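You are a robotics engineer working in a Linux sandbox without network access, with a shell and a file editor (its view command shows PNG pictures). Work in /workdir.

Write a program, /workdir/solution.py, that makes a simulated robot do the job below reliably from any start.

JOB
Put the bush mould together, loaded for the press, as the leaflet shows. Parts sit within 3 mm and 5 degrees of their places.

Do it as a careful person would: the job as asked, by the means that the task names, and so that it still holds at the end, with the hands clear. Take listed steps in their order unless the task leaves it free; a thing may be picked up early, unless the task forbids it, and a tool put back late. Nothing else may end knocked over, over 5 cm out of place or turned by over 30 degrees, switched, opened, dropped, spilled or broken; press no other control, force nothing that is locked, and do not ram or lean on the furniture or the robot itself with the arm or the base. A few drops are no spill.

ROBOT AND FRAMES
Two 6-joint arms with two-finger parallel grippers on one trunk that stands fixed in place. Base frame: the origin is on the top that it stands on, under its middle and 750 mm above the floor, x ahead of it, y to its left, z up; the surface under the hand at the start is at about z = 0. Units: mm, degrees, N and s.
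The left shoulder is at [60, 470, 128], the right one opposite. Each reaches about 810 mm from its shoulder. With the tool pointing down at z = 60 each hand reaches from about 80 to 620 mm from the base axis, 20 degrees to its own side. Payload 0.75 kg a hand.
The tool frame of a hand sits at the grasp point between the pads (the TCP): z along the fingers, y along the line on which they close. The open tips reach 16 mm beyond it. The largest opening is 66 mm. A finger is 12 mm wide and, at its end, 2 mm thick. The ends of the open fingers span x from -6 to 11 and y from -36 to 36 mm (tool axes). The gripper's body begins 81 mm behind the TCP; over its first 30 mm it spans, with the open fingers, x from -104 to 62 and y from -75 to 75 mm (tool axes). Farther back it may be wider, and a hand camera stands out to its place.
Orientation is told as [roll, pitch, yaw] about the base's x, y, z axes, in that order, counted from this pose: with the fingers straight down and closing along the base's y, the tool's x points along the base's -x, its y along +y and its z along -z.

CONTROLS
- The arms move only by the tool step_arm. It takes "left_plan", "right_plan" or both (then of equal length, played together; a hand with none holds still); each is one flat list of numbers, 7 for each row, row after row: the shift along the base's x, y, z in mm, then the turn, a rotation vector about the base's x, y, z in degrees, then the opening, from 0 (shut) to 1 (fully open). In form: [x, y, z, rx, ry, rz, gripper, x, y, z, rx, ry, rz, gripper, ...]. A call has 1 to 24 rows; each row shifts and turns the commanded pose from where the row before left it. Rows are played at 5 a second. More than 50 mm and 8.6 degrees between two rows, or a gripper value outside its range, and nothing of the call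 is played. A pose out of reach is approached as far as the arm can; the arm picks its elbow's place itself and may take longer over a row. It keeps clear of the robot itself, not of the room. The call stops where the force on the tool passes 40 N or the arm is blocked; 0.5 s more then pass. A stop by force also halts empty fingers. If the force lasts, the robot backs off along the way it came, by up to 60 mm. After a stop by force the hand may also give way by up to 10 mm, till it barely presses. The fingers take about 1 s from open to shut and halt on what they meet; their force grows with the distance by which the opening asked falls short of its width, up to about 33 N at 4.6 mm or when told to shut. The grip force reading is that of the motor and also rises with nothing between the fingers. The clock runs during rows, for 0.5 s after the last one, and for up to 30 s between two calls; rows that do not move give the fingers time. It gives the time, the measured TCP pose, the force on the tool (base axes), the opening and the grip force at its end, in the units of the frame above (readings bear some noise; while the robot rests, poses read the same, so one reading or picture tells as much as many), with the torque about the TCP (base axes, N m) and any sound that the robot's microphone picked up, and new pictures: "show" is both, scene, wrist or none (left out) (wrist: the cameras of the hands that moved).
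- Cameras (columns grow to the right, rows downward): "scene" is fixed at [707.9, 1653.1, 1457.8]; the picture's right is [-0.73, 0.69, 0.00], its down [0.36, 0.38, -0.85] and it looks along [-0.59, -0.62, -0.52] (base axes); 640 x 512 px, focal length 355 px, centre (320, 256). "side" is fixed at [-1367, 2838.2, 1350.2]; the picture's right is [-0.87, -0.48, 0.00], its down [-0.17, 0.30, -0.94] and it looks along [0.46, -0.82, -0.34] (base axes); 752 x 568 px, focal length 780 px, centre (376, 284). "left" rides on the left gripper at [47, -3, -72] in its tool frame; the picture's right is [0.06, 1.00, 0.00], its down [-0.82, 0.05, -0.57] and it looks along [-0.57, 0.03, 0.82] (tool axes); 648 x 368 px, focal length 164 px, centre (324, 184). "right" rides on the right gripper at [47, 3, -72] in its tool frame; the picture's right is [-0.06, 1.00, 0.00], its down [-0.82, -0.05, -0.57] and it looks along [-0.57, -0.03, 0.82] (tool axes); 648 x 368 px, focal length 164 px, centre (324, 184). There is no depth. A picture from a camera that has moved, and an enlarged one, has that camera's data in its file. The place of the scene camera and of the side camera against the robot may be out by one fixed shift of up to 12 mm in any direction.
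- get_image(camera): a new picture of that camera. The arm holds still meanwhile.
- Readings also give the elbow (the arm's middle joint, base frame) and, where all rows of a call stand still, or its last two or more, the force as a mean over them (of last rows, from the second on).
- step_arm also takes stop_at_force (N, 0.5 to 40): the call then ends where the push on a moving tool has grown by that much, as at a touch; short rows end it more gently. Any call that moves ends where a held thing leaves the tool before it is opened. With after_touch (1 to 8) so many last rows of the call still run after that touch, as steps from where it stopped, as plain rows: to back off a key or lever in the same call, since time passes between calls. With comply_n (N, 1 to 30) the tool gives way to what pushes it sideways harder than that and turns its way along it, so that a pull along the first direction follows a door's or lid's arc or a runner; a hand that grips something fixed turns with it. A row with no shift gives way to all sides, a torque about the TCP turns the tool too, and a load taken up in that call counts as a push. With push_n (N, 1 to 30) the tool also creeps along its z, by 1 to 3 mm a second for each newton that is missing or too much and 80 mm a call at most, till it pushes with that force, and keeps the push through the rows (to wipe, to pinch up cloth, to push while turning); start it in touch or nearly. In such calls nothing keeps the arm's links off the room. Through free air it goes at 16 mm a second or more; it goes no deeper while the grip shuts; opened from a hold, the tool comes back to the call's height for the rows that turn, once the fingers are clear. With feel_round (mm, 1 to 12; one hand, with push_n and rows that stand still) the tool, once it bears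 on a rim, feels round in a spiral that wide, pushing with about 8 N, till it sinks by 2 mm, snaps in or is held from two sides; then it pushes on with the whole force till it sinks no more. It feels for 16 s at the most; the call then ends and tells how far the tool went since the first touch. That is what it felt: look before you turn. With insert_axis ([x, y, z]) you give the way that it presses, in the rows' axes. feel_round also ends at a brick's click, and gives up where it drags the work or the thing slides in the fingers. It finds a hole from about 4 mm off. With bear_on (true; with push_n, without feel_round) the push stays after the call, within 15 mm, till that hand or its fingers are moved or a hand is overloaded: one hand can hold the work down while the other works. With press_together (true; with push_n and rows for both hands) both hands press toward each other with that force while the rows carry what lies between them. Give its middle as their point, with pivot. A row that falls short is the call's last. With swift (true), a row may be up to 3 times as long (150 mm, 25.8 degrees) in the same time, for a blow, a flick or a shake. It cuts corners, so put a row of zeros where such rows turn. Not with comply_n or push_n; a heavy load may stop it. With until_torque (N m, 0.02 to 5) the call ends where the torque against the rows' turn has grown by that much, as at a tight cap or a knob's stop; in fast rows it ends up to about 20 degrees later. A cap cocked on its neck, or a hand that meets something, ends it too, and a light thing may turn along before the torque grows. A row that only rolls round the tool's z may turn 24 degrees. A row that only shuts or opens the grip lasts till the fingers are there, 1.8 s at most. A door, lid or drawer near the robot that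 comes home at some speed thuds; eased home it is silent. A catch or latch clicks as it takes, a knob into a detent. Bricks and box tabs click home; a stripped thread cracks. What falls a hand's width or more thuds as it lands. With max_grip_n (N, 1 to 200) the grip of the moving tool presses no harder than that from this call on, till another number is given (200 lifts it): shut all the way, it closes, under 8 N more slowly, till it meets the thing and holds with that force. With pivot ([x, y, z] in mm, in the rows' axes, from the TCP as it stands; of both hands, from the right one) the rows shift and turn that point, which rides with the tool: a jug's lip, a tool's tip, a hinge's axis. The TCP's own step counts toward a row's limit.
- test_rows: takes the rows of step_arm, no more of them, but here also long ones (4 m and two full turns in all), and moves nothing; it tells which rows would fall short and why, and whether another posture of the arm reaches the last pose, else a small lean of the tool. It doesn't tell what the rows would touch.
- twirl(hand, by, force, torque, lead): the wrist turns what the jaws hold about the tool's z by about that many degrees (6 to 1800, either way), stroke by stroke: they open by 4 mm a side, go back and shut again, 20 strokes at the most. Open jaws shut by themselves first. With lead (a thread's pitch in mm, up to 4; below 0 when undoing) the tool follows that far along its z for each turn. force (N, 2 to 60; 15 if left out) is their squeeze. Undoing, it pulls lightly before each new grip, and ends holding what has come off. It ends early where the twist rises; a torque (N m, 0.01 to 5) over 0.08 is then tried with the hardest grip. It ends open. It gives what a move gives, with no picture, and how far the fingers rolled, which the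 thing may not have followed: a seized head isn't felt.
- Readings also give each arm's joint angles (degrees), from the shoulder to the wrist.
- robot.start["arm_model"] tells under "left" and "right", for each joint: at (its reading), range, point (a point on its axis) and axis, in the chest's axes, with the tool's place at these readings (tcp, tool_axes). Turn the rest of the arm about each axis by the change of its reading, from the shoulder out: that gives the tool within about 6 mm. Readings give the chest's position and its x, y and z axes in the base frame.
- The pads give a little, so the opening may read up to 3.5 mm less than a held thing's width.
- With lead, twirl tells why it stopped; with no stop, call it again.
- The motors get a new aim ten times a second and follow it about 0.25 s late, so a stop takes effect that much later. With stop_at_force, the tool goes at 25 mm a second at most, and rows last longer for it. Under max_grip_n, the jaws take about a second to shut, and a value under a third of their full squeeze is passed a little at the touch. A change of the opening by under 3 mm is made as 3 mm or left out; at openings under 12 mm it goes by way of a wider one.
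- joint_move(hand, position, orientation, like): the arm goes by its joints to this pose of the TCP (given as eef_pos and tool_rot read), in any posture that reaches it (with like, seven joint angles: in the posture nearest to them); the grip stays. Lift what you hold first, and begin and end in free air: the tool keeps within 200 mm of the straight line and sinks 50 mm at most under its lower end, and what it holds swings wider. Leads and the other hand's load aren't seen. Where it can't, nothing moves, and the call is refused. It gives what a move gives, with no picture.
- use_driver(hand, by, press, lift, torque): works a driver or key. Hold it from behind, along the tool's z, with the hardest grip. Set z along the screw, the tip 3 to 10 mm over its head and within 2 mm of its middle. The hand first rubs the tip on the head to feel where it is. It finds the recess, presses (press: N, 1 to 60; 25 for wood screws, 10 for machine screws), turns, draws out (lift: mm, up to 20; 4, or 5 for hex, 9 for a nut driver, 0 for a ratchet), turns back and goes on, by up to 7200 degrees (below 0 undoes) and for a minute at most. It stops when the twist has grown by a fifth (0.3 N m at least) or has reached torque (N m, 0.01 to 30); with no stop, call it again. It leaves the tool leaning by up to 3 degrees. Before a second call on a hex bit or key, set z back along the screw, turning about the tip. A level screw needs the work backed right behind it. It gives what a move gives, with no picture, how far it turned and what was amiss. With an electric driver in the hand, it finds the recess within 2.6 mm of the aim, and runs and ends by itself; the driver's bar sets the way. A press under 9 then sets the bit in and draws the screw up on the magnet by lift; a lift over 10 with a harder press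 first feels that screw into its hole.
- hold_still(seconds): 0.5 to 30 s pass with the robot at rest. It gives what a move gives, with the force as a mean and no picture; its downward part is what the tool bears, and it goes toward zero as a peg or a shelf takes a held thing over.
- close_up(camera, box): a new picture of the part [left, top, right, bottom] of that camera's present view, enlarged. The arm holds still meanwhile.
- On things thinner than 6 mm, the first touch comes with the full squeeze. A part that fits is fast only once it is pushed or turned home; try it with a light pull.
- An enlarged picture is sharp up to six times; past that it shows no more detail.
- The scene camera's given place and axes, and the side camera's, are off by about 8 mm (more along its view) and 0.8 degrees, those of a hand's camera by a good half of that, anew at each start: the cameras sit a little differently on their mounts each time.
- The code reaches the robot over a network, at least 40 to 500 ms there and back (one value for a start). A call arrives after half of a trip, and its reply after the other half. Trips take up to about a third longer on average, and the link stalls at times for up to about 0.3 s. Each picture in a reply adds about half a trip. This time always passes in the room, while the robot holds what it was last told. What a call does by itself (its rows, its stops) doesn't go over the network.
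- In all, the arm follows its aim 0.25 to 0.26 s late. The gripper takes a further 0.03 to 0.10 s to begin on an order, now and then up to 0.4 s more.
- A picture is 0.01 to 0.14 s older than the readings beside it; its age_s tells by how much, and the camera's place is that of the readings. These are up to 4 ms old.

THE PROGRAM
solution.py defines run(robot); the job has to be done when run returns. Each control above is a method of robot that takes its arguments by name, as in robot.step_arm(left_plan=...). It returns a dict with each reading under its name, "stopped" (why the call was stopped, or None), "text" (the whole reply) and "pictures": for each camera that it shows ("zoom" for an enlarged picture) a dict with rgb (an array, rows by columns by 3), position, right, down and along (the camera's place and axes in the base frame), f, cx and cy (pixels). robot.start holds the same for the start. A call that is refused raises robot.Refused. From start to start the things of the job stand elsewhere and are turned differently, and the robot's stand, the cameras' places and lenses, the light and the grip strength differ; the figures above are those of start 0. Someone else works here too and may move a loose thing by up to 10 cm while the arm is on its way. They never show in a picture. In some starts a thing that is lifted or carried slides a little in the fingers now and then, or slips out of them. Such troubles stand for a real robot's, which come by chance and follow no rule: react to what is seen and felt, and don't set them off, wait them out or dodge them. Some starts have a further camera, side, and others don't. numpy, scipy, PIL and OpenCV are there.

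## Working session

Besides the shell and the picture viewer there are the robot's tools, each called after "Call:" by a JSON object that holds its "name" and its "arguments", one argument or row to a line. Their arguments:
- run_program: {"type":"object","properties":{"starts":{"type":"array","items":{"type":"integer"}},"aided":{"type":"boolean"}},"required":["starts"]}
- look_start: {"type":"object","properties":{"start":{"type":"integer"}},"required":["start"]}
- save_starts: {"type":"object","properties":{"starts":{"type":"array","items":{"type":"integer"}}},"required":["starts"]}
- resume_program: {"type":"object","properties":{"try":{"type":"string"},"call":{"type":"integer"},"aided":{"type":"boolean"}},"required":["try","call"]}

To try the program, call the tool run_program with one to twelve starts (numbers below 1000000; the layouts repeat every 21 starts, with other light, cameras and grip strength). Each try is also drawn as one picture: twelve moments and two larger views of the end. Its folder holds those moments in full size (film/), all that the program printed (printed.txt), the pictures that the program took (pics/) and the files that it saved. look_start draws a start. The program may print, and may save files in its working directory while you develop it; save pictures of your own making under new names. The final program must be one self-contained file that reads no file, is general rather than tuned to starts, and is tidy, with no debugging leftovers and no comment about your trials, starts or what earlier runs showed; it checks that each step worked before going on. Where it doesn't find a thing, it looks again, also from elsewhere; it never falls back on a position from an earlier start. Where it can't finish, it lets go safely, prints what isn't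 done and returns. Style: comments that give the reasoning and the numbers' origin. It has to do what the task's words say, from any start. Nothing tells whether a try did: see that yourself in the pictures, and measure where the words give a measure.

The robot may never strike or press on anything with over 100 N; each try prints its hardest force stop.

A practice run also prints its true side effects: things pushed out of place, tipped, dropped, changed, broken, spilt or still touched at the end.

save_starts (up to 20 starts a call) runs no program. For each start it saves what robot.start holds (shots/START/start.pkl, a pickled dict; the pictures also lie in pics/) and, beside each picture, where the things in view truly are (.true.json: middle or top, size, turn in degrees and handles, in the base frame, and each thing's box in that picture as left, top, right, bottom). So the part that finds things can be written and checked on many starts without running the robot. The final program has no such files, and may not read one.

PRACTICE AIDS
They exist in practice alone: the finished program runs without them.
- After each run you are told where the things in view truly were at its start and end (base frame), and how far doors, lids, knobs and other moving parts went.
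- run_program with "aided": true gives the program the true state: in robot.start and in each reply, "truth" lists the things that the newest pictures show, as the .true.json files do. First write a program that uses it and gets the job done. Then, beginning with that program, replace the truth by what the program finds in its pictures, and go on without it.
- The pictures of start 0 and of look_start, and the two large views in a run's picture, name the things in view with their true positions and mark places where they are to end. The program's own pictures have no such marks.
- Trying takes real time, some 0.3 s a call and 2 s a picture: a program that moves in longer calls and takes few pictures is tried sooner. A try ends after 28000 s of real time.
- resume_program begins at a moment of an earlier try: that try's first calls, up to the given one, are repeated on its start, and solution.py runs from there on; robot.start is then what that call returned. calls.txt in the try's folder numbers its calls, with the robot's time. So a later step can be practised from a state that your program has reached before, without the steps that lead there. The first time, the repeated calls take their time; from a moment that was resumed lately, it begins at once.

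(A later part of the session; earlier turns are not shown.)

```bash
cd /workdir; cat src/30_arm.py
```

```text
# ---------------------------------------------------------------- an arm

JOINTS = [0, 1, 3, 4, 5, 6]         # the third of the seven readings is a dummy
# Half the band in which each joint stays put by friction, and the band's middle (measured with
# 2 mm steps). The shoulder's are for the wrist 400 mm out, and grow with that distance.
FRICTION = np.array([0.14, 0.64, 0.38, 0.15, 0.15, 0.13]) * DEG
SAG = np.array([0, -0.8, -0.37, 0, 0, 0]) * DEG
# How far a joint gives for each N mm, from its lag under a load and against a stop.
GIVE = np.array([0.25, 0.25, 0.2, 0.4, 0.4, 1.0]) * DEG / 1000
# How far off the readings may be: six joint zeros, the camera's mount, the arm's foot.
ERROR_SPREAD = np.r_[np.array([1, 1, 1, 3, 2, 2]) * DEG, [0.4 * DEG] * 3, [4.0] * 3,
                     [0.3 * DEG] * 3, 3.0, 3.0, 1.0]
# Joint ranges clear of the postures in which a small step of the tool is a large one of the
# joints: the arm stretched or folded, the wrist straight or over the shoulder.
EASY = np.array([(-60, -58, 16, -100, 20, -180), (150, 180, 166, 100, 180, 180)])
REST = 1        # rows without a shift that end a move, as the arm follows 0.25 s late


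class Arm:
    """One arm: where its tool truly is, and moves that allow for its joints' friction."""

    def __init__(self, robot, name):
        self.robot, self.name = robot, name
        self.side = 1 if name == "left" else -1
        start, model = robot.start, robot.start["arm_model"][name]
        chest = pose(np.array(start["chest axes"]).T, start["chest position"])
        self.axes = unit(np.array(model["axis"])[JOINTS] @ chest[:3, :3].T)
        self.points = apply(chest, np.array(model["point"])[JOINTS])
        self.zero = np.array(model["at"])[JOINTS] * DEG
        low, high = np.array(model["range"])[JOINTS].T
        self.limits = np.array([np.maximum(low + 4, EASY[0]), np.minimum(high - 4, EASY[1])]) * DEG
        u, _, v = np.linalg.svd(np.array(model["tool_axes"]).T)
        self.home = chest @ pose(u @ v, model["tcp"])
        self.shoulder = self.points[1]
        self.read(start)
        picture = start["pictures"][name]
        u, _, v = np.linalg.svd(np.array([picture[k] for k in ("right", "down", "along")]).T)
        self.told_mount = inverse(self.home) @ pose(u @ v, picture["position"])
        self.set_errors(np.zeros(18))
        self.aim, self.aim_known = None, False
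        self.grip = MAX_OPENING
        self.held = None        # a Body, with its pose in the tool frame
        # Command minus reading for each joint: the band's middle and half width, learnt on the way.
        self.band = np.c_[SAG, FRICTION]
        self.doubt = np.array([np.diag([0.7 * DEG, 0.3 * h]) ** 2 for h in FRICTION])
        self.heading = np.zeros(6)

    # -- kinematics

    def chain(self, q):
        """The tool pose that joint readings q stand for, and its Jacobian as nudges."""
        R, t, axes, points = np.eye(3), np.zeros(3), [], []
        for axis, point, angle in zip(self.axes, self.points, q - self.zero):
            axes.append(R @ axis)
            points.append(R @ point + t)
            R = R @ turn(axis * angle)
            t = points[-1] - R @ point
        T = pose(R, t) @ self.home
        return T, np.c_[axes, np.cross(axes, T[:3, 3] - points)].T

    def set_errors(self, errors):
        self.errors = errors
        self.mount = nudge(self.told_mount, errors[6:12])
        foot = pose(p=self.points[0])
        self.foot = nudge(foot, errors[12:]) @ inverse(foot)

    def tool(self, q=None):
        """Where the tool truly is at readings q (now, if none are given)."""
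        return self.foot @ self.chain((self.q if q is None else q) + self.errors[:6])[0]

    def solve(self, T, seed=None):
        """The readings at which the tool truly is at T, or None if it can't get there."""
        goal = inverse(self.foot) @ T
        q = self.rough(goal) if seed is None else seed + self.errors[:6]
        if q is None:
            return None
        for _ in range(12):
            now, J = self.chain(q)
            miss = gap(goal, now)
            if norm(miss[3:]) < 0.02 and norm(miss[:3]) < 1e-4:
                q = q - self.errors[:6]
                return q if self.slack(q) > 0 else None
            q = q + np.clip(np.linalg.lstsq(J, miss, rcond=None)[0], -0.5, 0.5)
        return None

    def wrist(self, T):
        """From the shoulder to the wrist, with the tool at T."""
        return apply(T @ inverse(self.home), self.points[4]) - self.shoulder

    def rough(self, T):
        """Elbow-up joint angles for T in closed form, taking the links' offsets as small."""
        wrist = self.wrist(T)
        upper, fore = self.points[2] - self.shoulder, self.points[4] - self.points[2]
        a, b, c = norm(upper), norm(fore), norm(wrist)
        if not 0.2 * (a + b) < c < a + b - 1:
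            return None

        def rise(v):
            return np.arctan2(v[2], norm(v[:2]))

        lift = rise(wrist) + np.arccos((a * a + c * c - b * b) / (2 * a * c))
        bend = np.arccos((c * c - a * a - b * b) / (2 * a * b))
        q = self.zero.copy()
        q[0] += self.axes[0, 2] * wrap(np.arctan2(wrist[1], wrist[0]) - np.arctan2(fore[1], fore[0]))
        q[1] -= lift - np.arctan2(upper[2], upper[:2] @ unit(fore[:2]))
        q[2] += bend - np.arccos(unit(upper) @ unit(fore))
        for _ in range(6):
            now, J = self.chain(q)
            q[3:] += np.clip(np.linalg.lstsq(J[:3, 3:], gap(T, now)[:3], rcond=None)[0], -0.8, 0.8)
        q[5] = wrap(q[5])
        return q

    def slack(self, q):
        """Degrees left to the nearest of the limits that this program keeps to."""
        return np.minimum(q - self.limits[0], self.limits[1] - q).min() / DEG

    # -- moves

    def read(self, reply):
        """Joint angles from a reply: the angles (0.04 degrees of noise) and the pose (0.15 mm)."""
        name = self.name
        q = np.array(reply[name + "_joint angles"])[JOINTS] * DEG
        R = Rotation.from_euler("xyz", reply[name + "_tool_rot"], degrees=True).as_matrix()
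        T, J = self.chain(q)
        weights = 1 / np.r_[[0.04 * DEG] * 3, [0.15] * 3] ** 2
        miss = gap(pose(R @ FINGERS_DOWN, reply[name + "_eef_pos"]), T)
        self.q = q + np.linalg.solve(J.T * weights @ J + np.eye(6) / (0.04 * DEG) ** 2, J.T * weights @ miss)
        self.opening = reply[name + "_opening"]
        self.force = np.array(reply[name + "_contact_force"])

    def play(self, aims, rest=REST, **options):
        """Send commanded poses as rows."""
        rows, aim = [], self.aim
        for new in list(aims) + [aims[-1]] * rest:
            step = gap(new, aim)
            parts = int(max(norm(step[3:]) / 48, norm(step[:3]) / (8.3 * DEG))) + 1
            rows += [np.r_[step[3:] / parts, step[:3] / parts / DEG, self.grip / MAX_OPENING]] * parts
            aim = new
        for i in range(0, len(rows), 24):
            reply = self.robot.step_arm(**{self.name + "_plan": np.ravel(rows[i:i + 24]).tolist()}, **options)
            self.read(reply)
            short = [line for line in reply["text"].splitlines() if "out of reach" in line]
            if reply["stopped"] or short:
                self.aim, self.aim_known = self.chain(self.q + self.band[:, 0] * self.lever(self.q))[0], False
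                raise Trouble("the %s arm was stopped: %s" % (self.name, reply["stopped"] or short[0]))
        self.aim = aim

    def lever(self, q):
        return np.array([1, max(0.4, norm(self.wrist(self.chain(q)[0])[:2]) / 400), 1, 1, 1, 1])

    def follow(self, path, rest=REST, free=True, push=0.0):
        """Take the joints through the readings in `path`, a row each.

        A joint trails its command by the edge of its friction band, so the command leads by
        that much in the direction in which the joint has to go. It also leads by what each
        joint gives under the load, less a `push` (N) that then acts straight down. After a move
        through `free` air, what the joints still trail by corrects the bands.
        """
        begin, last, aims = self.q.copy(), self.q, []
        lift = (self.held.kind.weight if self.held else 0) - push
        for q in path:
            moving = np.abs(q - last) > 0.02 * DEG
            self.heading = np.where(moving, np.sign(q - last), self.heading)
            last = np.where(moving, q, last)
            command = q + (self.band[:, 0] + self.heading * self.band[:, 1]) * self.lever(q)
            aims.append(self.chain(command + GIVE * self.chain(q)[1][5] * lift)[0])
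        self.play(aims, rest)
        if free and self.aim_known:
            self.learn((command - self.q) / self.lever(self.q), np.abs(self.q - begin).max())

    def learn(self, lag, travel):
        """A Kalman step for each joint's band; the bands drift with the posture."""
        drift = 0.15 * DEG + min(0.02 * travel, 0.2 * DEG)
        for j in range(6):
            P = self.doubt[j] + np.diag([drift, 0.15 * drift]) ** 2
            H = np.array([1.0, self.heading[j]])
            gain = P @ H / (H @ P @ H + (0.05 * DEG) ** 2)
            self.band[j] += gain * (lag[j] - H @ self.band[j])
            self.doubt[j] = P - np.outer(gain, H @ P)
        self.band[:, 1] = np.clip(self.band[:, 1], 0.3 * FRICTION, 2 * FRICTION)

    def timed(self, corners, pace, start=None):
        """Rows along straight joint moves through `corners`: at most `pace` mm or pace / 5
        degrees of the tool to a row, easing in and out."""
        corners = np.array([self.q if start is None else start] + list(corners))
        steps = [gap(self.tool(b), self.tool(a)) for a, b in zip(corners, corners[1:])]
        turns = np.abs(np.diff(corners, axis=0)).max(1) / DEG
        marks = np.r_[0, np.cumsum([max(norm(s[3:]), 5 * t, 1e-6) for s, t in zip(steps, turns)])]
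        count = int(marks[-1] / pace) + 3
        speed = np.minimum(1, np.minimum(np.arange(count) + 1, count - np.arange(count) - 0.5) / 2.5)
        at = np.cumsum(speed) / speed.sum() * marks[-1]
        return np.array([np.interp(at, marks, column) for column in corners.T]).T

    def reach(self, T, seed=None):
        q = self.solve(T, seed)
        if q is None:
            raise Trouble("a pose is out of the %s arm's reach" % self.name)
        return q

    def slide(self, T, pace=8.0, free=True, push=0.0):
        """Take the tool to T in a straight line; a short one is a single row, which strays least."""
        begin, path = self.tool(), [self.q]
        way = gap(T, begin)
        count = int(max(norm(way[3:]), 200 * norm(way[:3])) / pace) + 1
        for i in range(1, count + 1):
            path.append(self.reach(nudge(begin, way * i / count), path[-1]))
        self.follow(path[1:], REST + (pace > 8), free, push)

    def step(self, T, points, free=True, push=0.0):
        """One short row towards T that puts the tool's `points` on their vertical lines.

        To turn back one of the three large joints, its command has to jump across the friction
        band (10 mm and more at the tool), and it lands a millimetre off. So these only go on,
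        and the wrist makes up the rest by leaning the tool some tenths of a degree.
        """
        now, J = self.tool(), self.chain(self.q + self.errors[:6])[1]
        rows, wanted = [J[:3] / (0.7 * DEG)], [gap(T, now)[:3] / (0.7 * DEG)]
        for point in points:
            weights = 1 / np.array([0.15, 0.15, 0.7])
            rows.append(weights[:, None] * (J[3:] + np.cross(J[:3].T, now[:3, :3] @ point).T))
            wanted.append(weights * (apply(T, point) - apply(now, point)))
        going = self.heading * (1, 1, 1, 0, 0, 0)
        bounds = np.where(going > 0, 0, -np.inf), np.where(going < 0, 0, np.inf)
        change = lsq_linear(np.vstack(rows), np.concatenate(wanted), bounds, "bvls").x
        self.follow([self.q + change], REST + 1, free, push)

    def off_line(self, T, points):
        """How far the tool's `points` are beside where they would be at T."""
        return np.linalg.norm((apply(self.tool(), points) - apply(T, points))[:, :2], axis=1).max()

    def approach(self, T, points, within):
        """Bring the tool down to T in steps, until its `points` are `within` so many mm of their line.

        Every joint arrives from the side from which it will go on downwards: what it trails by
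        at one step is what it will trail by at the next.
        """
        first = self.reach(shifted(T, 6 * UP), self.q)
        ahead = self.reach(T, first) - first
        side = np.where(np.abs(ahead) > 0.03 * DEG, np.sign(ahead), np.where(first > self.q, 1, -1))
        run_up = side * np.maximum(np.abs(ahead), 0.3 * DEG)
        self.follow(np.vstack([self.timed([first - 1.5 * run_up], 14), first - np.outer((0.9, 0.3), run_up)]))
        for height in (3,) + (0,) * 7:
            self.step(shifted(T, height * UP), points)
            if not height and self.off_line(T, points) < within and self.tool()[2, 3] < T[2, 3] + 2:
                break
        if max(self.off_line(T, points), self.tool()[2, 3] - T[2, 3]) > 7:
            raise Surprise("the %s hand meets something on its way down" % self.name)

    def relax(self):
        """Take any push off, lest the hand drop when it lets go."""
        self.follow([self.q], free=False)

    def reset_aim(self):
        """Rows shift a commanded pose that no reading tells. After a joint move it is known."""
        self.aim = self.chain(self.q + self.band[:, 0] * self.lever(self.q))[0]
        angles = Rotation.from_matrix(self.aim[:3, :3] @ FINGERS_DOWN).as_euler("xyz", degrees=True)
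        self.read(self.robot.joint_move(hand=self.name, position=self.aim[:3, 3].tolist(), orientation=angles.tolist(),
                                        like=np.insert(self.q / DEG, 2, 0).tolist()))
        self.aim_known = True

    def set_grip(self, opening, **options):
        """A row that only works the fingers lasts until they are there."""
        self.grip = float(np.clip(opening, 0, MAX_OPENING))
        self.play([self.aim], **options)

    # -- pictures

    def picture(self, points=None, margin=12.0):
        """A picture enlarged on `points` and `margin` mm round them (six times at the most)."""
        if points is None:
            return View(self, self.robot.get_image(camera=self.name)["pictures"][self.name])
        local = apply(inverse(self.tool() @ self.mount), points)
        depth = np.maximum(local[:, 2:], 20)
        uv, edge = local[:, :2] / depth * FOCAL + (WIDTH / 2, HEIGHT / 2), margin * FOCAL / depth
        size = np.array([WIDTH, HEIGHT])
        low, high = np.clip((uv - edge).min(0), 0, size), np.clip((uv + edge).max(0), 0, size)
        half = max(1 / 6, ((high - low) / size).max()) * size / 2
        return self.enlarged(np.clip((low + high) / 2, half, size - half), half)

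    def enlarged(self, middle, half):
        box = [int(round(v)) for v in np.r_[middle - half, middle + half]]
        return View(self, self.robot.close_up(camera=self.name, box=box)["pictures"]["zoom"])


def calibrate(arms, sightings, fingertips, base):
    """Fit both arms' errors and the base's pose to what the cameras saw.

    `sightings` are (view, match) of the mould base and `fingertips` the same of the hands' own
    fingers; each match holds its pose and information relative to the camera.
    """
    def residuals(x):
        for i, arm in enumerate(arms):
            arm.set_errors(x[18 * i:18 * i + 18] * ERROR_SPREAD)
        T = flat(x[36], x[37], base[2, 3], x[38] / 100)
        out = [x[:36]]
        out += [root @ gap(inverse(view.arm.tool(view.q) @ view.arm.mount) @ T, seen)
                for view, seen, root in sightings]
        out += [root @ gap(inverse(view.arm.mount), seen) for view, seen, root in fingertips]
        return np.concatenate(out)

    start = np.r_[np.concatenate([arm.errors / ERROR_SPREAD for arm in arms]), base[:2, 3], 100 * yaw_of(base)]
    result = least_squares(residuals, start, loss="soft_l1", f_scale=2.5, max_nfev=12)
    residuals(result.x)     # leaves the arms with the errors that were found
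    return flat(result.x[36], result.x[37], base[2, 3], result.x[38] / 100)


def sighting(view, match):
    """A match relative to its camera, with the root of its information for `calibrate`.

    The readings' own noise (0.2 mm, 0.05 degrees) limits what one picture can tell.
    """
    to_camera = np.kron(np.eye(2), view.camera[:3, :3].T)
    lever = np.eye(6)
    lever[3:, :3] = np.cross(np.eye(3), match.T[:3, 3] - view.camera[:3, 3]).T
    noise = lever @ np.diag(np.r_[[0.05 * DEG] * 3, [0.2] * 3] ** 2) @ lever.T
    covariance = np.linalg.inv(match.information + 1e-6 * np.eye(6)) + noise
    root = np.linalg.cholesky(np.linalg.inv(to_camera @ covariance @ to_camera.T)).T
    return view, inverse(view.camera) @ match.T, root
```

```bash
cd /workdir; cat src/40_bench.py
```

```text
# ---------------------------------------------------------------- the bench

BENCH = np.array([(-140, -560), (660, 475)])     # what the hands reach, short of the next job's things
LEAFLETS = np.array([(300, -400), (750, 850)])   # where a leaflet's foot could be in their way
ROUGH = np.r_[[4 * DEG] * 3, 20, 20, 15]         # how far off an uncalibrated camera may be
LYING_FLAT = np.r_[0.3 * DEG, 0.3 * DEG, 1, 30, 30, 1.0]
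FOUND = 0.5     # merit from which a match counts; other things reach about 0.4, a part 0.6 to 0.9
PACE = 32       # mm a row between places: brisk, yet the lagging joints cut corners by little


def level(base):
    return flat(*base[:2, 3], BASE.height / 2, yaw_of(base))


def has_colour(kind, T, views, others):
    """Black parts have a quarter of the top's brightness, brass has half its share of blue."""
    if not kind.colour:
        return True
    tints = np.vstack([view.tints(kind.shape, T, others) for view in views])
    if not len(tints):
        return False
    if kind.colour == "black":
        return np.percentile(tints.mean(1), 25) < 0.42
    return np.percentile(tints[:, 2] / (tints[:, 0] + 0.01), 25) < 0.7


class Bench:
    """Both arms and what is known to stand where."""

    def __init__(self, robot):
        self.robot = robot
        self.arms = [Arm(robot, "left"), Arm(robot, "right")]
        self.own = [Body(MAST, np.eye(4))] + [Body(ARM_FOOT, flat(*arm.shoulder[:2])) for arm in self.arms]
        self.base = None
        self.mould = [Body(BASE, np.eye(4))]    # the base and the parts in it, in the base's frame
        self.scenery, self.loose = [], []
        self.misses = []        # parts that a close look didn't find where a survey had them
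        self.floor = 100.0      # a hand in transit keeps ROOMY above this: at first the guide pins
        self.stock_known = False
        self.surveys, self.enough = 0, FOUND
        self.active = None

    def built(self, base=None):
        return [Body(body.kind, (self.base if base is None else base) @ body.T) for body in self.mould]

    def bodies(self):
        return self.own + self.scenery + self.loose + ([] if self.base is None else self.built())

    def forget(self):
        """Until the bench has been seen again, there may even be a plate on top of the guide pins."""
        self.floor, self.stock_known = 120.0, False

    # -- getting about

    def travel(self, arm, T):
        """Straight up out of tight places, across, and straight down to T; the other arm makes way."""
        if self.active not in (None, arm):
            self.park(self.active)
        self.active = arm
        obstacles = Obstacles(solids_of(self.bodies()))

        def room(q):
            moving = hand_solids(arm.tool(q), max(arm.opening, arm.grip), arm.held)
            return min(obstacles.clearance(moving), lowest(moving) - self.floor)

        out, down = climb(arm, arm.q, room), climb(arm, arm.reach(T), room)[::-1]
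        if not arm.aim_known:
            arm.follow(arm.timed(out, 10))
            arm.reset_aim()
            out = [arm.q]
        legs = [(out, 12), ([out[-1]] + way(arm, out[-1], down[0], room), PACE), (down, 12)]
        arm.follow(np.vstack([arm.timed(leg[1:], pace, leg[0]) for leg, pace in legs if len(leg) > 1]), rest=2)
        if norm(gap(arm.tool(), T)[3:]) > 25:       # friction alone leaves it up to 18 mm off
            raise Surprise("something holds the %s hand back" % arm.name)

    def park(self, arm):
        self.travel(arm, pose(attitude(0, 0), (230, arm.side * 380, 220)))
        self.active = None

    # -- calibration

    def sight_base(self, arm, view):
        """Find the base in a whole picture, then measure it in an enlarged one."""
        starts = candidates(BASE.shape, BASE.rest, np.pi, [view], *BENCH, 4)
        rough = best(fit(BASE.shape, T, [view], ROUGH, 6) for T in starts)
        if rough.merit() < 0.55:
            return None
        view = arm.picture(apply(rough.T, BASE.shape.corners()))
        match = best(fit(BASE.shape, rough.T, [view], ROUGH, reach) for reach in (1.5, 3, 6))
        return (view, match) if match.merit() > 0.65 else None

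    def sight_fingertips(self, arm):
        shape = fingertips_shape(arm.opening)
        view = arm.picture(apply(arm.tool(), shape.sharp[:, 0]), 10)
        starts = [view.tool @ pose(p=shift) for shift in itertools.product((-4, 0, 4), (-4, 0, 4), (-4, 4))]
        match = best(fit(shape, T, [view], np.r_[[0.5 * DEG] * 3, 5, 5, 5], 3, 0.2, None, view.tool) for T in starts)
        return [sighting(view, match)] if match.score > 0.72 else []

    def calibrate(self):
        """Each hand's camera looks at the mould base from seven sides, and at its own fingers."""
        sightings, fingertips = [], []

        def add(view, match):
            match.T = facing(match.T, self.base)
            sightings.append(sighting(view, match))
            self.base = calibrate(self.arms, sightings, fingertips, self.base)

        for arm in self.arms:
            arm.reset_aim()
            self.park(arm)
        for arm in self.arms:
            for x in (260, 140, 380):
                self.travel(arm, pose(attitude(0, 0), (x, arm.side * 60, 220)))
                found = self.sight_base(arm, arm.picture())
                if found:
                    break
            else:
                raise Trouble("the %s hand's camera doesn't find the mould base" % arm.name)
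            if self.base is None:
                self.base = level(facing(found[1].T, flat(0, 0, 0, -np.pi / 2)))
            fingertips += self.sight_fingertips(arm)
            add(*found)
            outward = np.arctan2(*(self.base[:3, 3] - arm.shoulder)[1::-1])
            for yaw, lean, distance, beyond in ((70, 0, 230, -70), (0, 12, 210, -30), (-80, 0, 230, -70),
                                                (-35, 30, 230, 0), (35, 35, 290, 0), (0, 20, 270, -70)):
                R = attitude(outward + yaw * DEG, lean * DEG)
                target = self.base[:3, 3] + beyond * np.array([np.cos(outward), np.sin(outward), 0])
                T = pose(R, target - R @ (arm.mount[:3, 3] + distance * np.array([-0.1, 0, 1])))
                if arm.solve(T) is None:
                    continue
                self.travel(arm, T)
                view, near = arm.picture(apply(self.base, BASE.shape.corners()), 20), self.base[:2, 3]
                starts = candidates(BASE.shape, BASE.rest, np.pi, [view], near - 30, near + 30, 2) + [self.base]
                match = best(fit(BASE.shape, T, [view], ROUGH, reach) for T in starts for reach in (2, 5))
                if match.merit() > FOUND:
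                    add(view, match)
            fingertips += self.sight_fingertips(arm)
        self.base = calibrate(self.arms, sightings, fingertips, self.base)

    # -- what stands where

    def survey(self):
        """Each camera sees its side of the bench strip by strip, from other places each time.

        The fingers are in the picture's lower half, so the upper one is taken, enlarged twice.
        """
        ahead, aside, inward = ((0, 200, 0), (-25, 130, 25), (20, 290, -20))[self.surveys % 3]
        self.surveys += 1
        views, half = [], np.array([WIDTH, HEIGHT]) / 4
        for arm in sorted(self.arms, key=lambda arm: arm is not self.active):
            arm.grip = MAX_OPENING
            for x, lean in ((390, 25), (370, 0), (230, 0), (130, -8), (125, -30)):
                T = pose(attitude(-arm.side * inward * DEG, lean * DEG), (x + ahead, arm.side * aside, 200))
                if arm.solve(T) is not None and Obstacles(solids_of(self.bodies())).clearance(hand_solids(T, MAX_OPENING)) > ROOMY:
                    self.travel(arm, T)
                    views += [arm.enlarged(half * (i, 1) + (shift, 0), half) for i, shift in ((1, 12), (3, -12))]
        return views

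    def recognise(self, kind, starts, views, count, reach=2.5, within=()):
        """Up to `count` things of a kind that the views show near the poses `starts`."""
        known = self.bodies()
        taken, found = [body for body in known if body not in within], []
        matches = [fit(kind.shape, T, views, LYING_FLAT, reach, 0.7, known)
                   for T in starts if not overlaps(Body(kind, T), taken)]
        for match, miss in itertools.product(matches, self.misses):
            match.score -= 0.1 * (miss.kind is kind and norm((match.T - miss.T)[:3, 3]) < 8)
        for match in sorted(matches, key=Match.merit, reverse=True):
            body = Body(kind, match.T)
            if (len(found) < count and match.merit() > self.enough and not overlaps(body, taken + found)
                    and has_colour(kind, match.T, views, known)):
                found.append(body)
        return found

    def search(self, kind, rest, views, count, area=BENCH):
        """Things of a kind that lie as `rest`. A small outline fits in many places, so many are tried."""
        yaws = 0 if kind.is_round and tilt_of(rest) < 1 else np.pi
        starts = candidates(kind.shape, rest, yaws, views, *area, 8 if kind.length > 100 else 70)
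        found = self.recognise(kind, starts, views, count)
        if tilt_of(rest) > 1:
            # Seen from one side only, a standing pin looks like one that lies with an end at its foot.
            upright = shifted(kind.rest, (rest[2, 3] - kind.width / 2) * UP)
            ends = [flat(*apply(body.T, along * kind.height * UP)[:2]) @ upright
                    for body in found for along in np.linspace(-0.6, 0.6, 13)]
            standing = self.recognise(kind, ends, views, count)
            found = standing + [body for body in found if not overlaps(body, standing)]
        return found[:count]

    def identify(self, views, wanted):
        """Find the mould, the scenery and the `wanted` parts; returns those that are missing."""
        mould = Assembly(self.mould)
        match = fit(mould, self.base, views, LYING_FLAT, 3, 0.7)
        if match.merit() < FOUND:
            starts = candidates(BASE.shape, BASE.rest, np.pi, views, *BENCH, 8)
            match = best([match] + [fit(mould, facing(T, self.base), views, LYING_FLAT, 3, 0.7) for T in starts])
        self.base = level(match.T)
        leaflets = [body for body in self.scenery if body.kind is LEAFLET]
        self.scenery, self.loose = [], []
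        blocks = self.search(BLOCK, BLOCK.rest, views, 1)
        self.scenery += blocks
        # Only a leaflet's foot line lies level, and that tells little of where it ends.
        feet = candidates(LEAFLET.shape, flat(0, 0, 0, -30 * DEG), 60 * DEG, views, *LEAFLETS, 16)
        found = self.recognise(LEAFLET, [T @ flat(x, y) for T in feet for x in (0, 7, 14) for y in (-16, 0, 16)], views, 2, 4)
        # Not every survey shows the neighbouring job's leaflet, yet it is still in the way.
        self.scenery += (found + [body for body in leaflets if not overlaps(body, found)])[:2]

        def missing(kind):
            return wanted.count(kind) - sum(body.kind is kind for body in self.loose)

        # Large things come first, as their edges mimic small ones.
        kinds = sorted(dict.fromkeys(wanted), key=lambda kind: -kind.length)
        for kind in kinds:
            if kind is GUIDE_PIN:
                starts = [block.T @ place for block in blocks for place in BLOCK_PLACES]
                self.loose += self.recognise(kind, starts, views, missing(kind), within=blocks)
            else:
                self.loose += self.search(kind, kind.rest, views, missing(kind))
        # What has slipped from a hand may lie on its side, or on top of something.
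        supports = [(0.0, BENCH)]
        for body in self.built() + blocks + self.loose:
            if body.kind.length > 100:
                corners = apply(body.T, body.shape.corners())
                supports.append((corners[:, 2].max(), (corners[:, :2].min(0), corners[:, :2].max(0))))
        for (height, area), kind in itertools.product(supports, kinds):
            lying = [pose(turn([0, np.pi / 2, 0]), kind.width / 2 * UP)] if kind.is_round else []
            for rest in lying + [kind.rest]:
                if missing(kind):
                    self.loose += self.search(kind, shifted(rest, height * UP), views, missing(kind), area)
        return [kind for kind in kinds if missing(kind)]

    def take_stock(self, wanted):
        """While a part is missing, look from elsewhere and take ever weaker matches: a close look
        comes before any grasp."""
        views = []
        for self.enough in (FOUND, FOUND - 0.03, FOUND - 0.07):
            views += self.survey()
            if not self.identify(views, wanted):
                break
        # From now on it is enough to keep above the small parts (41 mm), wherever someone moves them.
        self.floor, self.stock_known = 32.0, True
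```

```bash
cd /workdir; sed -n 1,290p src/50_job.py
```

```text
# ---------------------------------------------------------------- the job

class Place:
    """Where a part goes, in the base's frame. From `entry` mm above it something guides it."""

    def __init__(self, kind, T, entry):
        self.kind, self.T, self.entry = kind, T, entry
        self.yaws = np.arange(24) * 15 * DEG if kind.is_round else (0, np.pi)
        self.body = None        # the part that was let go here


def leaflet_places():
    """The leaflet's steps 2 to 9. Each begins on the right, where fewer parts can easily be brought."""
    top = BASE.height / 2
    guide_tops, core_tops = (top - HOLE_DEPTH + pin.height for pin in (GUIDE_PIN, CORE_PIN))
    cavity_top = top + CAVITY_PLATE.height
    pot_top = cavity_top + POT_PLATE.height
    charge_top = pot_top - POT_DEPTH + CHARGE.height
    # The plunger plate's holes begin 12 mm above the plunger's face.
    steps = [(GUIDE_PIN, GUIDE_X, top - HOLE_DEPTH, top), (CORE_PIN, CORE_X, top - HOLE_DEPTH, top),
             (TUBE, CORE_X, top, core_tops), (CAVITY_PLATE, [0], top, guide_tops),
             (SHELL, CORE_X, top, cavity_top), (POT_PLATE, [0], cavity_top, guide_tops),
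             (CHARGE, CHARGE_X, pot_top - POT_DEPTH, pot_top), (PLUNGER_PLATE, [0], charge_top, guide_tops - 12)]
    return [Place(kind, flat(x, 0, foot + kind.height / 2), mouth - foot) for kind, xs, foot, mouth in steps for x in xs]


def is_plate(kind):
    return kind.length > 100


def top_plate(bodies):
    return [body for body in bodies if is_plate(body.kind)][-1]


def span(held):
    """How wide a held part is between the fingers."""
    return held.kind.length if abs(held.T[1, 0]) > 0.7 else held.kind.width


def room_to_open(held):
    """An opening that leaves 5 mm on either side of a part."""
    return min(MAX_OPENING, span(held) + 10)


def upended(T, up):
    """A round part's pose with that end called its top which points along `up`."""
    return T if T[:3, 2] @ up > 0 else T @ pose(np.diag([1.0, -1, -1]))


def grasp(body, yaw, lean):
    """The tool pose that takes a body by its top, and the body's pose in that tool frame."""
    kind, T = body.kind, body.T
    corner = 6 * abs(np.sin(lean))      # a leaning fingertip's corner is that much below its middle
    if tilt_of(T) < 45 * DEG:
        T = upended(T, UP)
        R, depth = T[:3, :3] @ attitude(yaw, lean), kind.bite / 2 - corner
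    else:
        R, depth = attitude(np.arctan2(T[1, 2], T[0, 2]) + yaw, lean), min(5, kind.width / 2 - 2 - corner)
        T = upended(T, -R[:, 2] * (1, 1, 0))
    tip = apply(T, (kind.height - kind.bite) / 2 * UP) + R[:, 2] * depth / np.cos(lean)
    tool = pose(R, tip - R @ TIP)
    return tool, Body(kind, inverse(tool) @ T)


class Option:
    """A way to do something, and how easy it is for the arm (see Job.ease)."""

    def __init__(self, ease=-np.inf, **what):
        self.ease = ease
        self.__dict__.update(what)

    def __bool__(self):
        return bool(self.ease > -np.inf)


def easiest(options):
    return max(options, key=lambda option: option.ease, default=Option())


HOVER = 16.0        # a held part's height over its entry while the camera looks
EASY_ENOUGH = 20.0  # of 21.3: no need to look for a better way


class Job(Bench):
    def __init__(self, robot):
        super().__init__(robot)
        self.to_do = leaflet_places()
        self.tried = []     # grasps for the present place: one that has failed is second choice

    # -- planning

    def ease(self, arm, tool, opening, rise, bodies, held=None):
        """Points for working at a pose and `rise` mm above it: up to 12 for clearance, 4.5 for
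        slack in the joints and 4.8 for a bent elbow, which places the tool more precisely."""
        q = arm.solve(tool)
        high = None if q is None else arm.solve(shifted(tool, rise * UP), q)
        if high is None:
            return -np.inf
        hand = hand_solids(tool, opening, held)
        bottom = lowest(hand)
        # What is lower than the fingertips can't be met on the way down.
        obstacles = Obstacles([solid for solid in solids_of(bodies) if highest([solid]) > bottom - 0.5])
        clear = min(obstacles.clearance(hand), lowest(hand[2:]))
        if clear < 2.5:
            return -np.inf
        return (min(clear, 12) + 0.3 * min(arm.slack(q), arm.slack(high), 15)
                + 0.12 * min(min(q[2], high[2]) / DEG - 20, 40) - (0.02 * abs(q[3]) + 0.004 * abs(q[5])) / DEG)

    def plan_seat(self, arm, held, place):
        """How to turn a held part for its place."""
        if span(held) > held.kind.width + 1:    # by its ends a charge is only taken out of a tight spot
            return Option()
        target = self.base @ place.T
        rim = highest(solids_of([top_plate(self.built())]))
        # What the part goes over ends up between the fingers with it.
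        bodies = [body for body in self.bodies() if is_plate(body.kind) or norm((body.T - target)[:2, 3]) > 5]
        options = []
        for yaw in place.yaws:
            seat = place.T @ flat(0, 0, 0, yaw)
            tool = self.base @ seat @ inverse(held.T)
            # It is let go that much above its place, so that the fingertips stay above the rim.
            height = max(0.0, rim + 0.8 - lowest(finger_solids(tool, room_to_open(held))))
            if height < place.entry - 2 or held.kind is CHARGE:
                ease = self.ease(arm, shifted(tool, height * UP), room_to_open(held), place.entry + HOVER + 8 - height, bodies)
                options.append(Option(ease, seat=seat, height=height))
        return easiest(options)

    def plan_spot(self, arm, held, spot):
        """How to stand a held part on a free spot, or else to lay it there with room to turn it up."""
        kind, bodies, options = held.kind, self.bodies(), []
        x, _, z = FINGERS_DOWN @ held.T[:3, 2]
        lying = pose(attitude(0, wrap(np.arctan2(-z, x), np.pi)) @ held.T[:3, :3], kind.width / 2 * UP)
        obstacles = Obstacles(solids_of(bodies))
        for rest, yaw in itertools.product([kind.rest] + [lying] * kind.is_round, np.arange(12) * 30 * DEG):
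            body = Body(kind, flat(*spot, 0, yaw) @ rest)
            if obstacles.clearance(solids_of([body])) > 20:
                tools = [body.T @ inverse(held.T)] + [grasp(body, 0, 45 * DEG)[0]] * (rest is lying)
                ease = min(self.ease(arm, tool, room_to_open(held), 50, bodies) for tool in tools)
                options.append(Option(ease - 3 * (rest is lying), T=body.T))
        return easiest(options)

    def free_spots(self, kind):
        """Places with room round them, those first that are within easy reach of both arms."""
        obstacles = Obstacles(solids_of(self.bodies()))
        disc = post((0, 1, kind.width / 2 + 10), (0, 60, kind.width / 2 + 25))
        spots = [(x, y) for x in range(130, 440, 25) for y in range(-400, 301, 25)
                 if obstacles.clearance([(disc, flat(x, y))]) > 15]
        return sorted(spots, key=lambda spot: abs(spot[1]) + 0.5 * abs(spot[0] - 170))

    def plan_pick(self, body, onward):
        """The arm and grasp for a body; `onward(arm, held)` plans what follows with it."""
        kind, options = body.kind, []
        others = [other for other in self.bodies() if other is not body]
        upright = tilt_of(body.T) < 45 * DEG
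        yaws = np.arange(0, 360, 15 if upright and kind.is_round else 90 if kind is CHARGE else 180) * DEG
        # A lying part has to turn by a right angle: half of it before the grasp, half after.
        for lean in (0, 10, 20, -12, 30, -24, -34, 40, -44, 50) if upright else (45, -45, 40, -40, 50, 25, -25, 0):
            for arm in self.arms:
                picks = []
                for yaw in yaws:
                    tool, held = grasp(body, yaw, lean * DEG)
                    ease = self.ease(arm, tool, room_to_open(held), kind.bite + 45, others)
                    ease -= 5 * sum(norm(gap(tool, T) / np.r_[[25 * DEG] * 3, 10, 10, 10]) < 1 for T in self.tried)
                    picks.append(Option(ease, arm=arm, body=body, yaw=yaw, lean=lean * DEG, held=held))
                for pick in [easiest(picks)] if upright and kind.is_round else picks:
                    if pick:
                        pick.then = onward(arm, pick.held)
                        pick.ease = (pick.ease + pick.then.ease - 0.1 * abs(lean)) / 2
                        options.append(pick)
            if easiest(options).ease > EASY_ENOUGH - 0.1 * abs(lean) - 1:
                break
        return easiest(options)

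    def plan(self, place):
        """The part to fetch for a place: straight there, or else by way of a free spot."""
        def seat(arm, held):
            return self.plan_seat(arm, held, place)

        parts = [body for body in self.loose if body.kind is place.kind]
        if not parts:
            raise Surprise("no %s is in sight" % place.kind.name)
        # One that has missed its place would be in the way of the next.
        parts = [body for body in parts if (np.abs(apply(inverse(self.base), body.T[:3, 3])[:2])
                                            < (BASE.length / 2, BASE.width / 2)).all()] or parts
        direct = easiest(self.plan_pick(body, seat) for body in parts)
        if direct.ease > 12:
            return direct
        for spot in self.free_spots(place.kind)[:12:2]:
            relay = easiest(self.plan_pick(body, lambda arm, held: self.plan_spot(arm, held, spot)) for body in parts)
            if relay.ease > direct.ease and self.plan_pick(Body(place.kind, relay.then.T), seat).ease > max(direct.ease, 12):
                return relay
        if not direct:
            raise Surprise("neither arm can bring the %s to its place" % place.kind.name)
        return direct

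    # -- picking

    def look_at(self, arm, body):
        """Measure a loose part from close by. It may have been moved since the survey."""
        kind, others = body.kind, [other for other in self.bodies() if other is not body]
        view = arm.picture(apply(body.T, body.shape.corners()), 18)
        spread = np.r_[0.7 * DEG, 0.7 * DEG, 10 * DEG, 10, 10, 2.5]
        starts = [shifted(body.T, (x, y, 0)) for x, y in ((0, 0), (4, 0), (-4, 0), (0, 4), (0, -4))]
        match = best(fit(body.shape, T, [view], spread, 2.5, 0.3, others, body.T) for T in starts)
        # From straight above a part may glare white; then only a very good fit counts.
        if match.merit() < (FOUND if has_colour(kind, match.T, [view], others) else 0.68):
            self.misses.append(body)
            raise Surprise("the %s isn't where it was" % kind.name)
        body.T = match.T

    def pick(self, plan):
        arm, body, kind = plan.arm, plan.body, plan.body.kind
        self.tried.append(grasp(body, plan.yaw, plan.lean)[0])
        arm.grip = room_to_open(plan.held)
        self.travel(arm, shifted(self.tried[-1], (kind.bite + 25) * UP))
        self.look_at(arm, body)
        tool = grasp(body, plan.yaw, plan.lean)[0]
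        over = highest(solids_of([body])) + 3 - lowest(finger_solids(tool, 0))
        arm.approach(shifted(tool, over * UP), [TIP], 1.5)
        arm.slide(shifted(tool, 2.5 * UP), free=False)
        for limit in (14, 9, 8, 8):     # the joints' friction alone may leave the first move 10 mm short
            miss = apply(arm.tool(), TIP) - apply(tool, TIP)
            if norm(miss) > limit:
                raise Surprise("the fingers met something on their way down to the %s" % kind.name)
            if abs(miss @ tool[:3, 1]) < 0.8 and norm(miss[:2]) < 1.5 and miss[2] < 1.2:
                break
            arm.step(tool, [TIP])
        arm.set_grip(0, rest=2, max_grip_n=15 if kind is CHARGE else 200)
        self.loose.remove(body)
        # The pads centre the part between them.
        T = inverse(arm.tool()) @ (upended(body.T, -tool[:3, 2]) if kind.is_round else body.T)
        arm.held = Body(kind, shifted(T, -apply(T, (kind.height - kind.bite) / 2 * UP) * (0, 1, 0)))
        self.check_hold(arm)

    def check_hold(self, arm):
        """The opening reads up to 3.5 mm less than a held thing's width."""
        held = arm.held
        if not -5.5 < arm.opening - span(held) < 2:
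            arm.held, arm.grip = None, min(MAX_OPENING, max(arm.opening + 6, room_to_open(held)))
            raise Surprise("the fingers stand %.1f mm apart, so they don't hold the %s" % (arm.opening, held.kind.name))

    def look_in_hand(self, arm, view):
        """Measure how the held part sits. The pads leave it free to slide and turn along them.

        Unless it has slipped, it is within a degree and a millimetre of where it was taken. Steel
        over steel shows faintly, so a pose far from there has to fit clearly better.
        """
        held, axes = arm.held, np.kron(np.eye(2), view.tool[:3, :3])
        T = view.tool @ held.T
        firm, loose = (axes @ np.diag(np.r_[np.array(turns) * DEG, shifts] ** 2) @ axes.T for turns, shifts in
                       (((0.7, 0.7, 0.7), (1, 0.5, 1.5)), ((1.5, 8, 1.5), (5, 0.8, 5))))
        match = fit(held.kind.gripped, T, [view], firm, 1, 0.2)
        starts = [T] if match.merit() > 0.68 else [
            nudge(T, np.r_[angle * DEG * view.tool[:3, 1], 0, 0, -drop])
            for drop in (0, 3, 6, 9, 13) for angle in (0, 7, -7, 15, -15)]
        slipped = best(fit(held.kind.gripped, start, [view], loose, 2.5, 0.2) for start in starts)
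        if slipped.merit() > match.merit() + 0.05:
            match = slipped
        if match.merit() < 0.35:
            raise Trouble("the %s doesn't show between the fingers as it should" % held.kind.name)
        held.T = inverse(view.tool) @ match.T

    # -- placing

    def look_at_mould(self, view, members, part):
        """The base's pose as a picture of the mould's `members` has it; `part` goes on them."""
        mould, spread = Assembly(members), np.r_[0.3 * DEG, 0.3 * DEG, 2 * DEG, 5, 5, 1.5]
        match = best(fit(mould, self.base, [view], spread, reach, 0.4, [part]) for reach in (1.5, 4))
        if match.merit() < 0.45:
            raise Surprise("the mould isn't where it was")
        base = match.T
        if norm((base - self.base)[:2, 3]) > 4:
            self.base = level(base)
        if is_plate(part.kind):
            return base
        # The plate that takes a small part has a play of its own on the guide pins.
        plate = top_plate(members)
        others = [part] + [Body(body.kind, base @ body.T) for body in members if body is not plate]
        spread = np.r_[[0.3 * DEG] * 3, 0.8, 0.8, 0.5]
        base = fit(plate.shape, base @ plate.T, [view], spread, 1.2, 0.2, others).T @ inverse(plate.T)
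        if part.kind is CHARGE:
            # For the pot plate that is up to 2 mm lengthwise; a charge has room to make up half of it.
            along = base[:3, 0]
            return shifted(base, np.clip((self.base - base)[:3, 3] @ along / 2, -1.2, 1.2) * along)
        return base

    def hover(self, arm, place, plan):
        """A pose near a place from which the camera sees both the held part and the mould."""
        kind, (along, across) = place.kind, self.base[:3, :2].T
```

```bash
cd /workdir; sed -n 291,540p src/50_job.py; cat src/90_run.py
```

```text
        tool = shifted(self.base @ plan.seat @ inverse(arm.held.T), (place.entry + HOVER) * UP)
        if kind is CHARGE:
            # Only an end of the pot tells where it lies lengthwise: the one on the camera's side.
            return shifted(tool, (22 * np.sign(tool[:3, 0] @ along) - place.T[0, 3]) * along)
        if is_plate(kind):
            # A plate would hide the mould, so it hovers beside it, rather far than near.
            sides = [(abs(side), shifted(tool, side * across + 0.3 * abs(side) * UP)) for side in (130, -130, 95, -95)]
            return max(sides, key=lambda side: side[0] / 7 + self.ease(arm, side[1], arm.opening, 10, self.bodies(), arm.held))[1]
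        return tool

    def aim(self, arm, place):
        """Hover over a place and see the held part and the mould in one picture, so that what
        the arm is off by drops out. Returns the plan and the base's pose as seen."""
        kind = place.kind
        for _ in range(3):
            plan = self.plan_seat(arm, arm.held, place)
            if not plan:
                raise Trouble("the %s can't reach its place as it sits in the hand" % kind.name)
            self.travel(arm, self.hover(arm, place, plan))
            self.check_hold(arm)
            before, part = arm.held.T, arm.tool() @ arm.held.T
            below = pose(self.base[:3, :3], part[:3, 3] - (place.entry + HOVER) * UP)
            points = np.vstack([apply(below, cuboid((-45, 45), (-30, 30), (0, 12)).corners), apply(part, kind.shape.corners())])
            view = arm.picture(None if is_plate(kind) else points, 4)
            self.look_in_hand(arm, view)
            base = self.look_at_mould(view, self.mould, Body(kind, view.tool @ arm.held.T))
            if norm(gap(arm.held.T, before)[:3]) < 6 * DEG:
                return plan, base
        raise Trouble("the %s keeps turning in the fingers" % kind.name)

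    def enter(self, arm, mouth, leading, within):
        """Start the held part into its place; tells whether it went in.

        With the tool at `mouth`, the part's `leading` points are level with what guides it. Each
        step strays by about 0.6 mm, so the part is only pushed while it is `within` so many mm of
        its line, and else moved across. A chamfer may need 10 N to draw it in.
        """
        arm.approach(shifted(mouth, 2.5 * UP), leading, within)
        self.check_hold(arm)
        push = 0
        for _ in range(14):
            height = arm.tool()[2, 3] - mouth[2, 3]
            if height < -3.5 or push > 12:
                break
            if height > -1.5 and arm.off_line(mouth, leading) > within + 0.3:
                arm.step(shifted(mouth, min(height + 0.3, 2) * UP), leading, free=False)
            else:
                arm.step(shifted(mouth, (min(height, 0) - 2.5) * UP), leading, False, push)
                push += 4 * (arm.tool()[2, 3] - mouth[2, 3] > min(height, 0) - 1)
        return height < -3.5

    def lower(self, arm, goal):
        """Straight down to `goal`; tells whether the tool got there, give or take 3 mm.

        The line lies halfway between where the part was seen to go and where it has been led.
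        The soft joints push with about 1.5 N for each mm that the command lies beyond what the
        part meets, so 10 mm at a time stays gentle.
        """
        goal, push = shifted(goal, (arm.tool() - goal)[:3, 3] * (0.5, 0.5, 0)), 0
        height = arm.tool()[2, 3] - goal[2, 3]
        while push <= 8 and height > 1.5:
            arm.slide(shifted(goal, max(0, height - 10) * UP), 11, False, push)
            before, height = height, arm.tool()[2, 3] - goal[2, 3]
            push = 0 if height < before - 1.5 else push + 4
        return height < 3

    def let_go(self, arm, in_pot=False):
        """A charge hangs free over the pot, whose walls leave the fingers 1 mm a side to open."""
        held, arm.held = arm.held, None
        if not in_pot:
            arm.relax()
        arm.set_grip(span(held) + 2.2 if in_pot else room_to_open(held), rest=2)
        arm.slide(shifted(arm.tool(), (held.kind.bite + 14) * UP), free=False)

    def insert(self, arm, place):
        """Put the held part in its place."""
        kind = place.kind
        for _ in range(5):
            plan, base = self.aim(arm, place)
            seated = base @ plan.seat @ inverse(arm.held.T)
            mouth, release = (shifted(seated, height * UP) for height in (place.entry, plan.height))
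            if is_plate(kind):
                arm.slide(shifted(mouth, (HOVER + 6) * UP), 16)
            ends = GUIDE_X if is_plate(kind) else (0,) if kind.is_round else (15, -15)
            leading = apply(arm.held.T, [(x, 0, -kind.height / 2) for x in ends])
            if kind is CHARGE:
                # The pot leaves it 4 mm of play and the fingers no room: it falls the last 11 mm.
                arm.approach(shifted(release, 2.5 * UP), leading, 0.95)
                is_in = -2 < (arm.tool() - release)[2, 3] < 4.5 and arm.off_line(release, leading) < 1.3
            else:
                is_in = self.enter(arm, mouth, leading, 0.9 if is_plate(kind) else 0.6) and self.lower(arm, release)
            self.check_hold(arm)
            if is_in:
                place.body = Body(kind, plan.seat)
                self.mould.append(place.body)
                return self.let_go(arm, kind is CHARGE)
            print("The %s came to rest %.0f mm above its place; aiming again." % (kind.name, (arm.tool() - seated)[2, 3]))
            arm.relax()
            arm.slide(shifted(arm.tool(), ((mouth - arm.tool())[2, 3] + HOVER + 6) * UP), 6, False)
        raise Trouble("the %s doesn't go in" % kind.name)

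    def viewpoints(self, point, slant):
        """Poses from which a hand's camera looks down on a point, `slant` off the vertical and
        from 200 mm; the easiest first, and the arm that is there."""
        options, ahead = [], min(slant, 20 * DEG)       # farther on the fingers come into view
        for arm, yaw in itertools.product(self.arms, yaw_of(self.base) + np.array([90, -90, 55, -55, 125, -125]) * DEG):
            R = attitude(yaw, slant - ahead)
            tool = pose(R, point - R @ (arm.mount[:3, 3] + 200 * np.array([-np.sin(ahead), 0, np.cos(ahead)])))
            ease = self.ease(arm, tool, MAX_OPENING, 30, self.bodies()) + 10 * (arm is self.active)
            options.append(Option(ease, arm=arm, tool=tool))
        return sorted(filter(None, options), key=lambda option: -option.ease)

    def measure(self, arm, place):
        """How the part that was put in last sits, in the base's frame.

        The edges of a part that is home lie close to those of its seat and can draw a fit away,
        so a raised pose has to fit clearly better: all the more in the pot, whose walls are dark.
        """
        kind, seat, members = place.kind, place.body.T, self.mould[:-1]
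        half = np.array([max(50, kind.length / 2), 35, kind.height / 2])
        view = arm.picture(apply(self.base @ place.T, cuboid(*zip(-half, half)).corners), 6)
        base = self.look_at_mould(view, members, Body(kind, self.base @ seat))
        others, play = self.built(base)[:-1], 2.5 if kind is CHARGE else 0.6
        home = fit(kind.shape, base @ seat, [view], np.r_[0.4 * DEG, 0.4 * DEG, play * DEG, play, play, 0.5], 1.5, 0.25, others)
        spread = np.r_[4 * DEG, 4 * DEG, 2 * play * DEG, 2 * play, 2 * play, 8]
        raised = best(fit(kind.shape, shifted(base @ seat, height * UP), [view], spread, 2.0, 0.25, others)
                      for height in np.arange(2, place.entry + 3, 4.0))
        match = raised if raised.merit() > home.merit() + (0.17 if kind is CHARGE else 0.05) else home
        match.T = inverse(base) @ match.T
        return match

    def drag(self, T, shift):
        """Shift a charge that lies at T in the pot, with the shut fingertips pressed on its top."""
        top, options = apply(T, CHARGE.height / 2 * UP), []
        for arm, yaw in itertools.product(self.arms, yaw_of(T) + np.arange(4) * 90 * DEG):
            tool = pose(attitude(yaw, 0), top - attitude(yaw, 0) @ TIP)
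            options.append(Option(self.ease(arm, shifted(tool, 2 * UP), 0, 50, self.bodies()), arm=arm, tool=tool))
        for option in sorted(filter(None, options), key=lambda option: -option.ease)[:1]:
            arm, tool = option.arm, option.tool
            arm.grip = 0
            self.travel(arm, shifted(tool, 30 * UP))
            arm.approach(shifted(tool, 4 * UP), [TIP], 1.5)
            arm.step(shifted(tool, -2 * UP), [TIP], False, 2)
            begin = arm.tool()
            for lead in range(3, 9):    # the soft wrist pulls with about 1 N for each mm of lead
                if (arm.tool() - begin)[:3, 3] @ unit(shift) < norm(shift) - 0.5:
                    arm.step(shifted(arm.tool(), lead * unit(shift)), [TIP], False, 2)
            arm.relax()
            arm.slide(shifted(arm.tool(), 25 * UP), free=False)

    def verify(self, place):
        """A part has to sit within 3 mm and 5 degrees; else, seen so thrice, it counts as loose again."""
        kind, in_pot = place.kind, False
        # At 45 degrees heights show as well as shifts; but then the pot's walls mirror a charge.
        options = self.viewpoints((self.base @ place.T)[:3, 3], (8 if kind is CHARGE else 45) * DEG)
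        for option in options[:5 if kind is CHARGE else 3]:
            self.travel(option.arm, option.tool)
            match = self.measure(option.arm, place)
            off = gap(match.T, place.body.T)
            if match.merit() < 0.35:
                continue
            if norm(off[3:]) < (2 if kind is CHARGE else 2.5) and norm(off[:2] if kind.is_round else off[:3]) < 4 * DEG:
                return
            if kind is CHARGE and abs(off[5]) < 2:
                in_pot = True
                self.drag(self.base @ match.T, -self.base[:3, :3] @ off[3:] * (1, 1, 0))
        if in_pot:      # where no fingers get it out again
            return print("A rubber charge may lie more than 3 mm off its place.")
        self.mould.remove(place.body)
        place.body = None
        if match.merit() < 0.35:
            raise Surprise("the %s doesn't show in its place" % kind.name)
        self.loose.append(Body(kind, self.base @ match.T))
        raise Trouble("the %s sits %.1f mm and %.1f degrees off its place" % (kind.name, norm(off[3:]), norm(off[:3]) / DEG))

    def stand(self, arm, plan):
        """Stand the held part on the top, as `plan_spot` planned it."""
        kind = arm.held.kind
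        self.travel(arm, shifted(plan.T @ inverse(arm.held.T), 30 * UP))
        self.check_hold(arm)
        self.look_in_hand(arm, arm.picture(apply(arm.tool() @ arm.held.T, kind.shape.corners()), 15))
        tool = plan.T @ inverse(arm.held.T)
        arm.approach(shifted(tool, 3 * UP), [TIP], 3)
        arm.step(shifted(tool, -1.5 * UP), [TIP], free=False)
        self.loose.append(Body(kind, shifted(plan.T, (arm.tool() - tool)[:3, 3] * (1, 1, 0))))
        self.let_go(arm)

    def empty_hand(self, arm):
        """Stand what a hand holds on a free spot, or else lay it down there as it hangs."""
        self.check_hold(arm)
        spots = sorted(self.free_spots(arm.held.kind), key=lambda spot: norm(spot - arm.tool()[:2, 3]))
        for spot in spots[:30:3]:
            plan = self.plan_spot(arm, arm.held, spot)
            if plan.ease > 12:
                return self.stand(arm, plan)
        for spot in spots:
            tool = pose(arm.tool()[:3, :3], (*spot, 0))
            tool = shifted(tool, -lowest(hand_solids(tool, arm.opening, arm.held)) * UP)
            if self.ease(arm, tool, room_to_open(arm.held), 50, self.bodies()) > 0:
                self.travel(arm, shifted(tool, 30 * UP))
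                self.lower(arm, tool)
                self.forget()
                return self.let_go(arm)
        raise Trouble("there is no spot to put down the %s" % arm.held.kind.name)

    # -- the whole

    def bring(self, place):
        for _ in range(3):
            plan = self.plan(place)
            self.pick(plan)
            if hasattr(plan.then, "seat"):
                return self.insert(plan.arm, place)
            self.stand(plan.arm, plan.then)
        raise Trouble("the %s doesn't get any nearer to its place" % place.kind.name)

    def fill(self, place):
        """One try at a place, from wherever the last one ended."""
        for arm in self.arms:
            if arm.held:
                self.empty_hand(arm)
        if not (self.stock_known and (place.body or any(body.kind is place.kind for body in self.loose))):
            self.take_stock([later.kind for later in self.to_do if not later.body])
        if not place.body:
            self.bring(place)
        self.verify(place)

    def assemble(self):
        self.calibrate()
        while self.to_do:
            self.persist(self.fill, 14, self.to_do[0])
            self.to_do, self.tried = self.to_do[1:], []

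    def persist(self, action, tries, *arguments):
        for left in reversed(range(tries)):
            try:
                return action(*arguments)
            except (Trouble, self.robot.Refused) as trouble:
                if not left:
                    raise Trouble(trouble)
                print("Trying again: %s." % trouble)
                if isinstance(trouble, Surprise):
                    self.forget()

    def withdraw(self, arm):
        if arm.held:
            self.empty_hand(arm)
        self.park(arm)


def run(robot):
    job = Job(robot)
    try:
        job.assemble()
        print("The mould is together and loaded.")
    except Trouble as trouble:
        print("Stopping, as %s. Not in the mould: %s." % (trouble, ", ".join(place.kind.name for place in job.to_do)))
    for arm in job.arms:
        try:
            job.persist(job.withdraw, 3, arm)
        except Trouble as trouble:
            print("The %s hand isn't clear: %s." % (arm.name, trouble))
```

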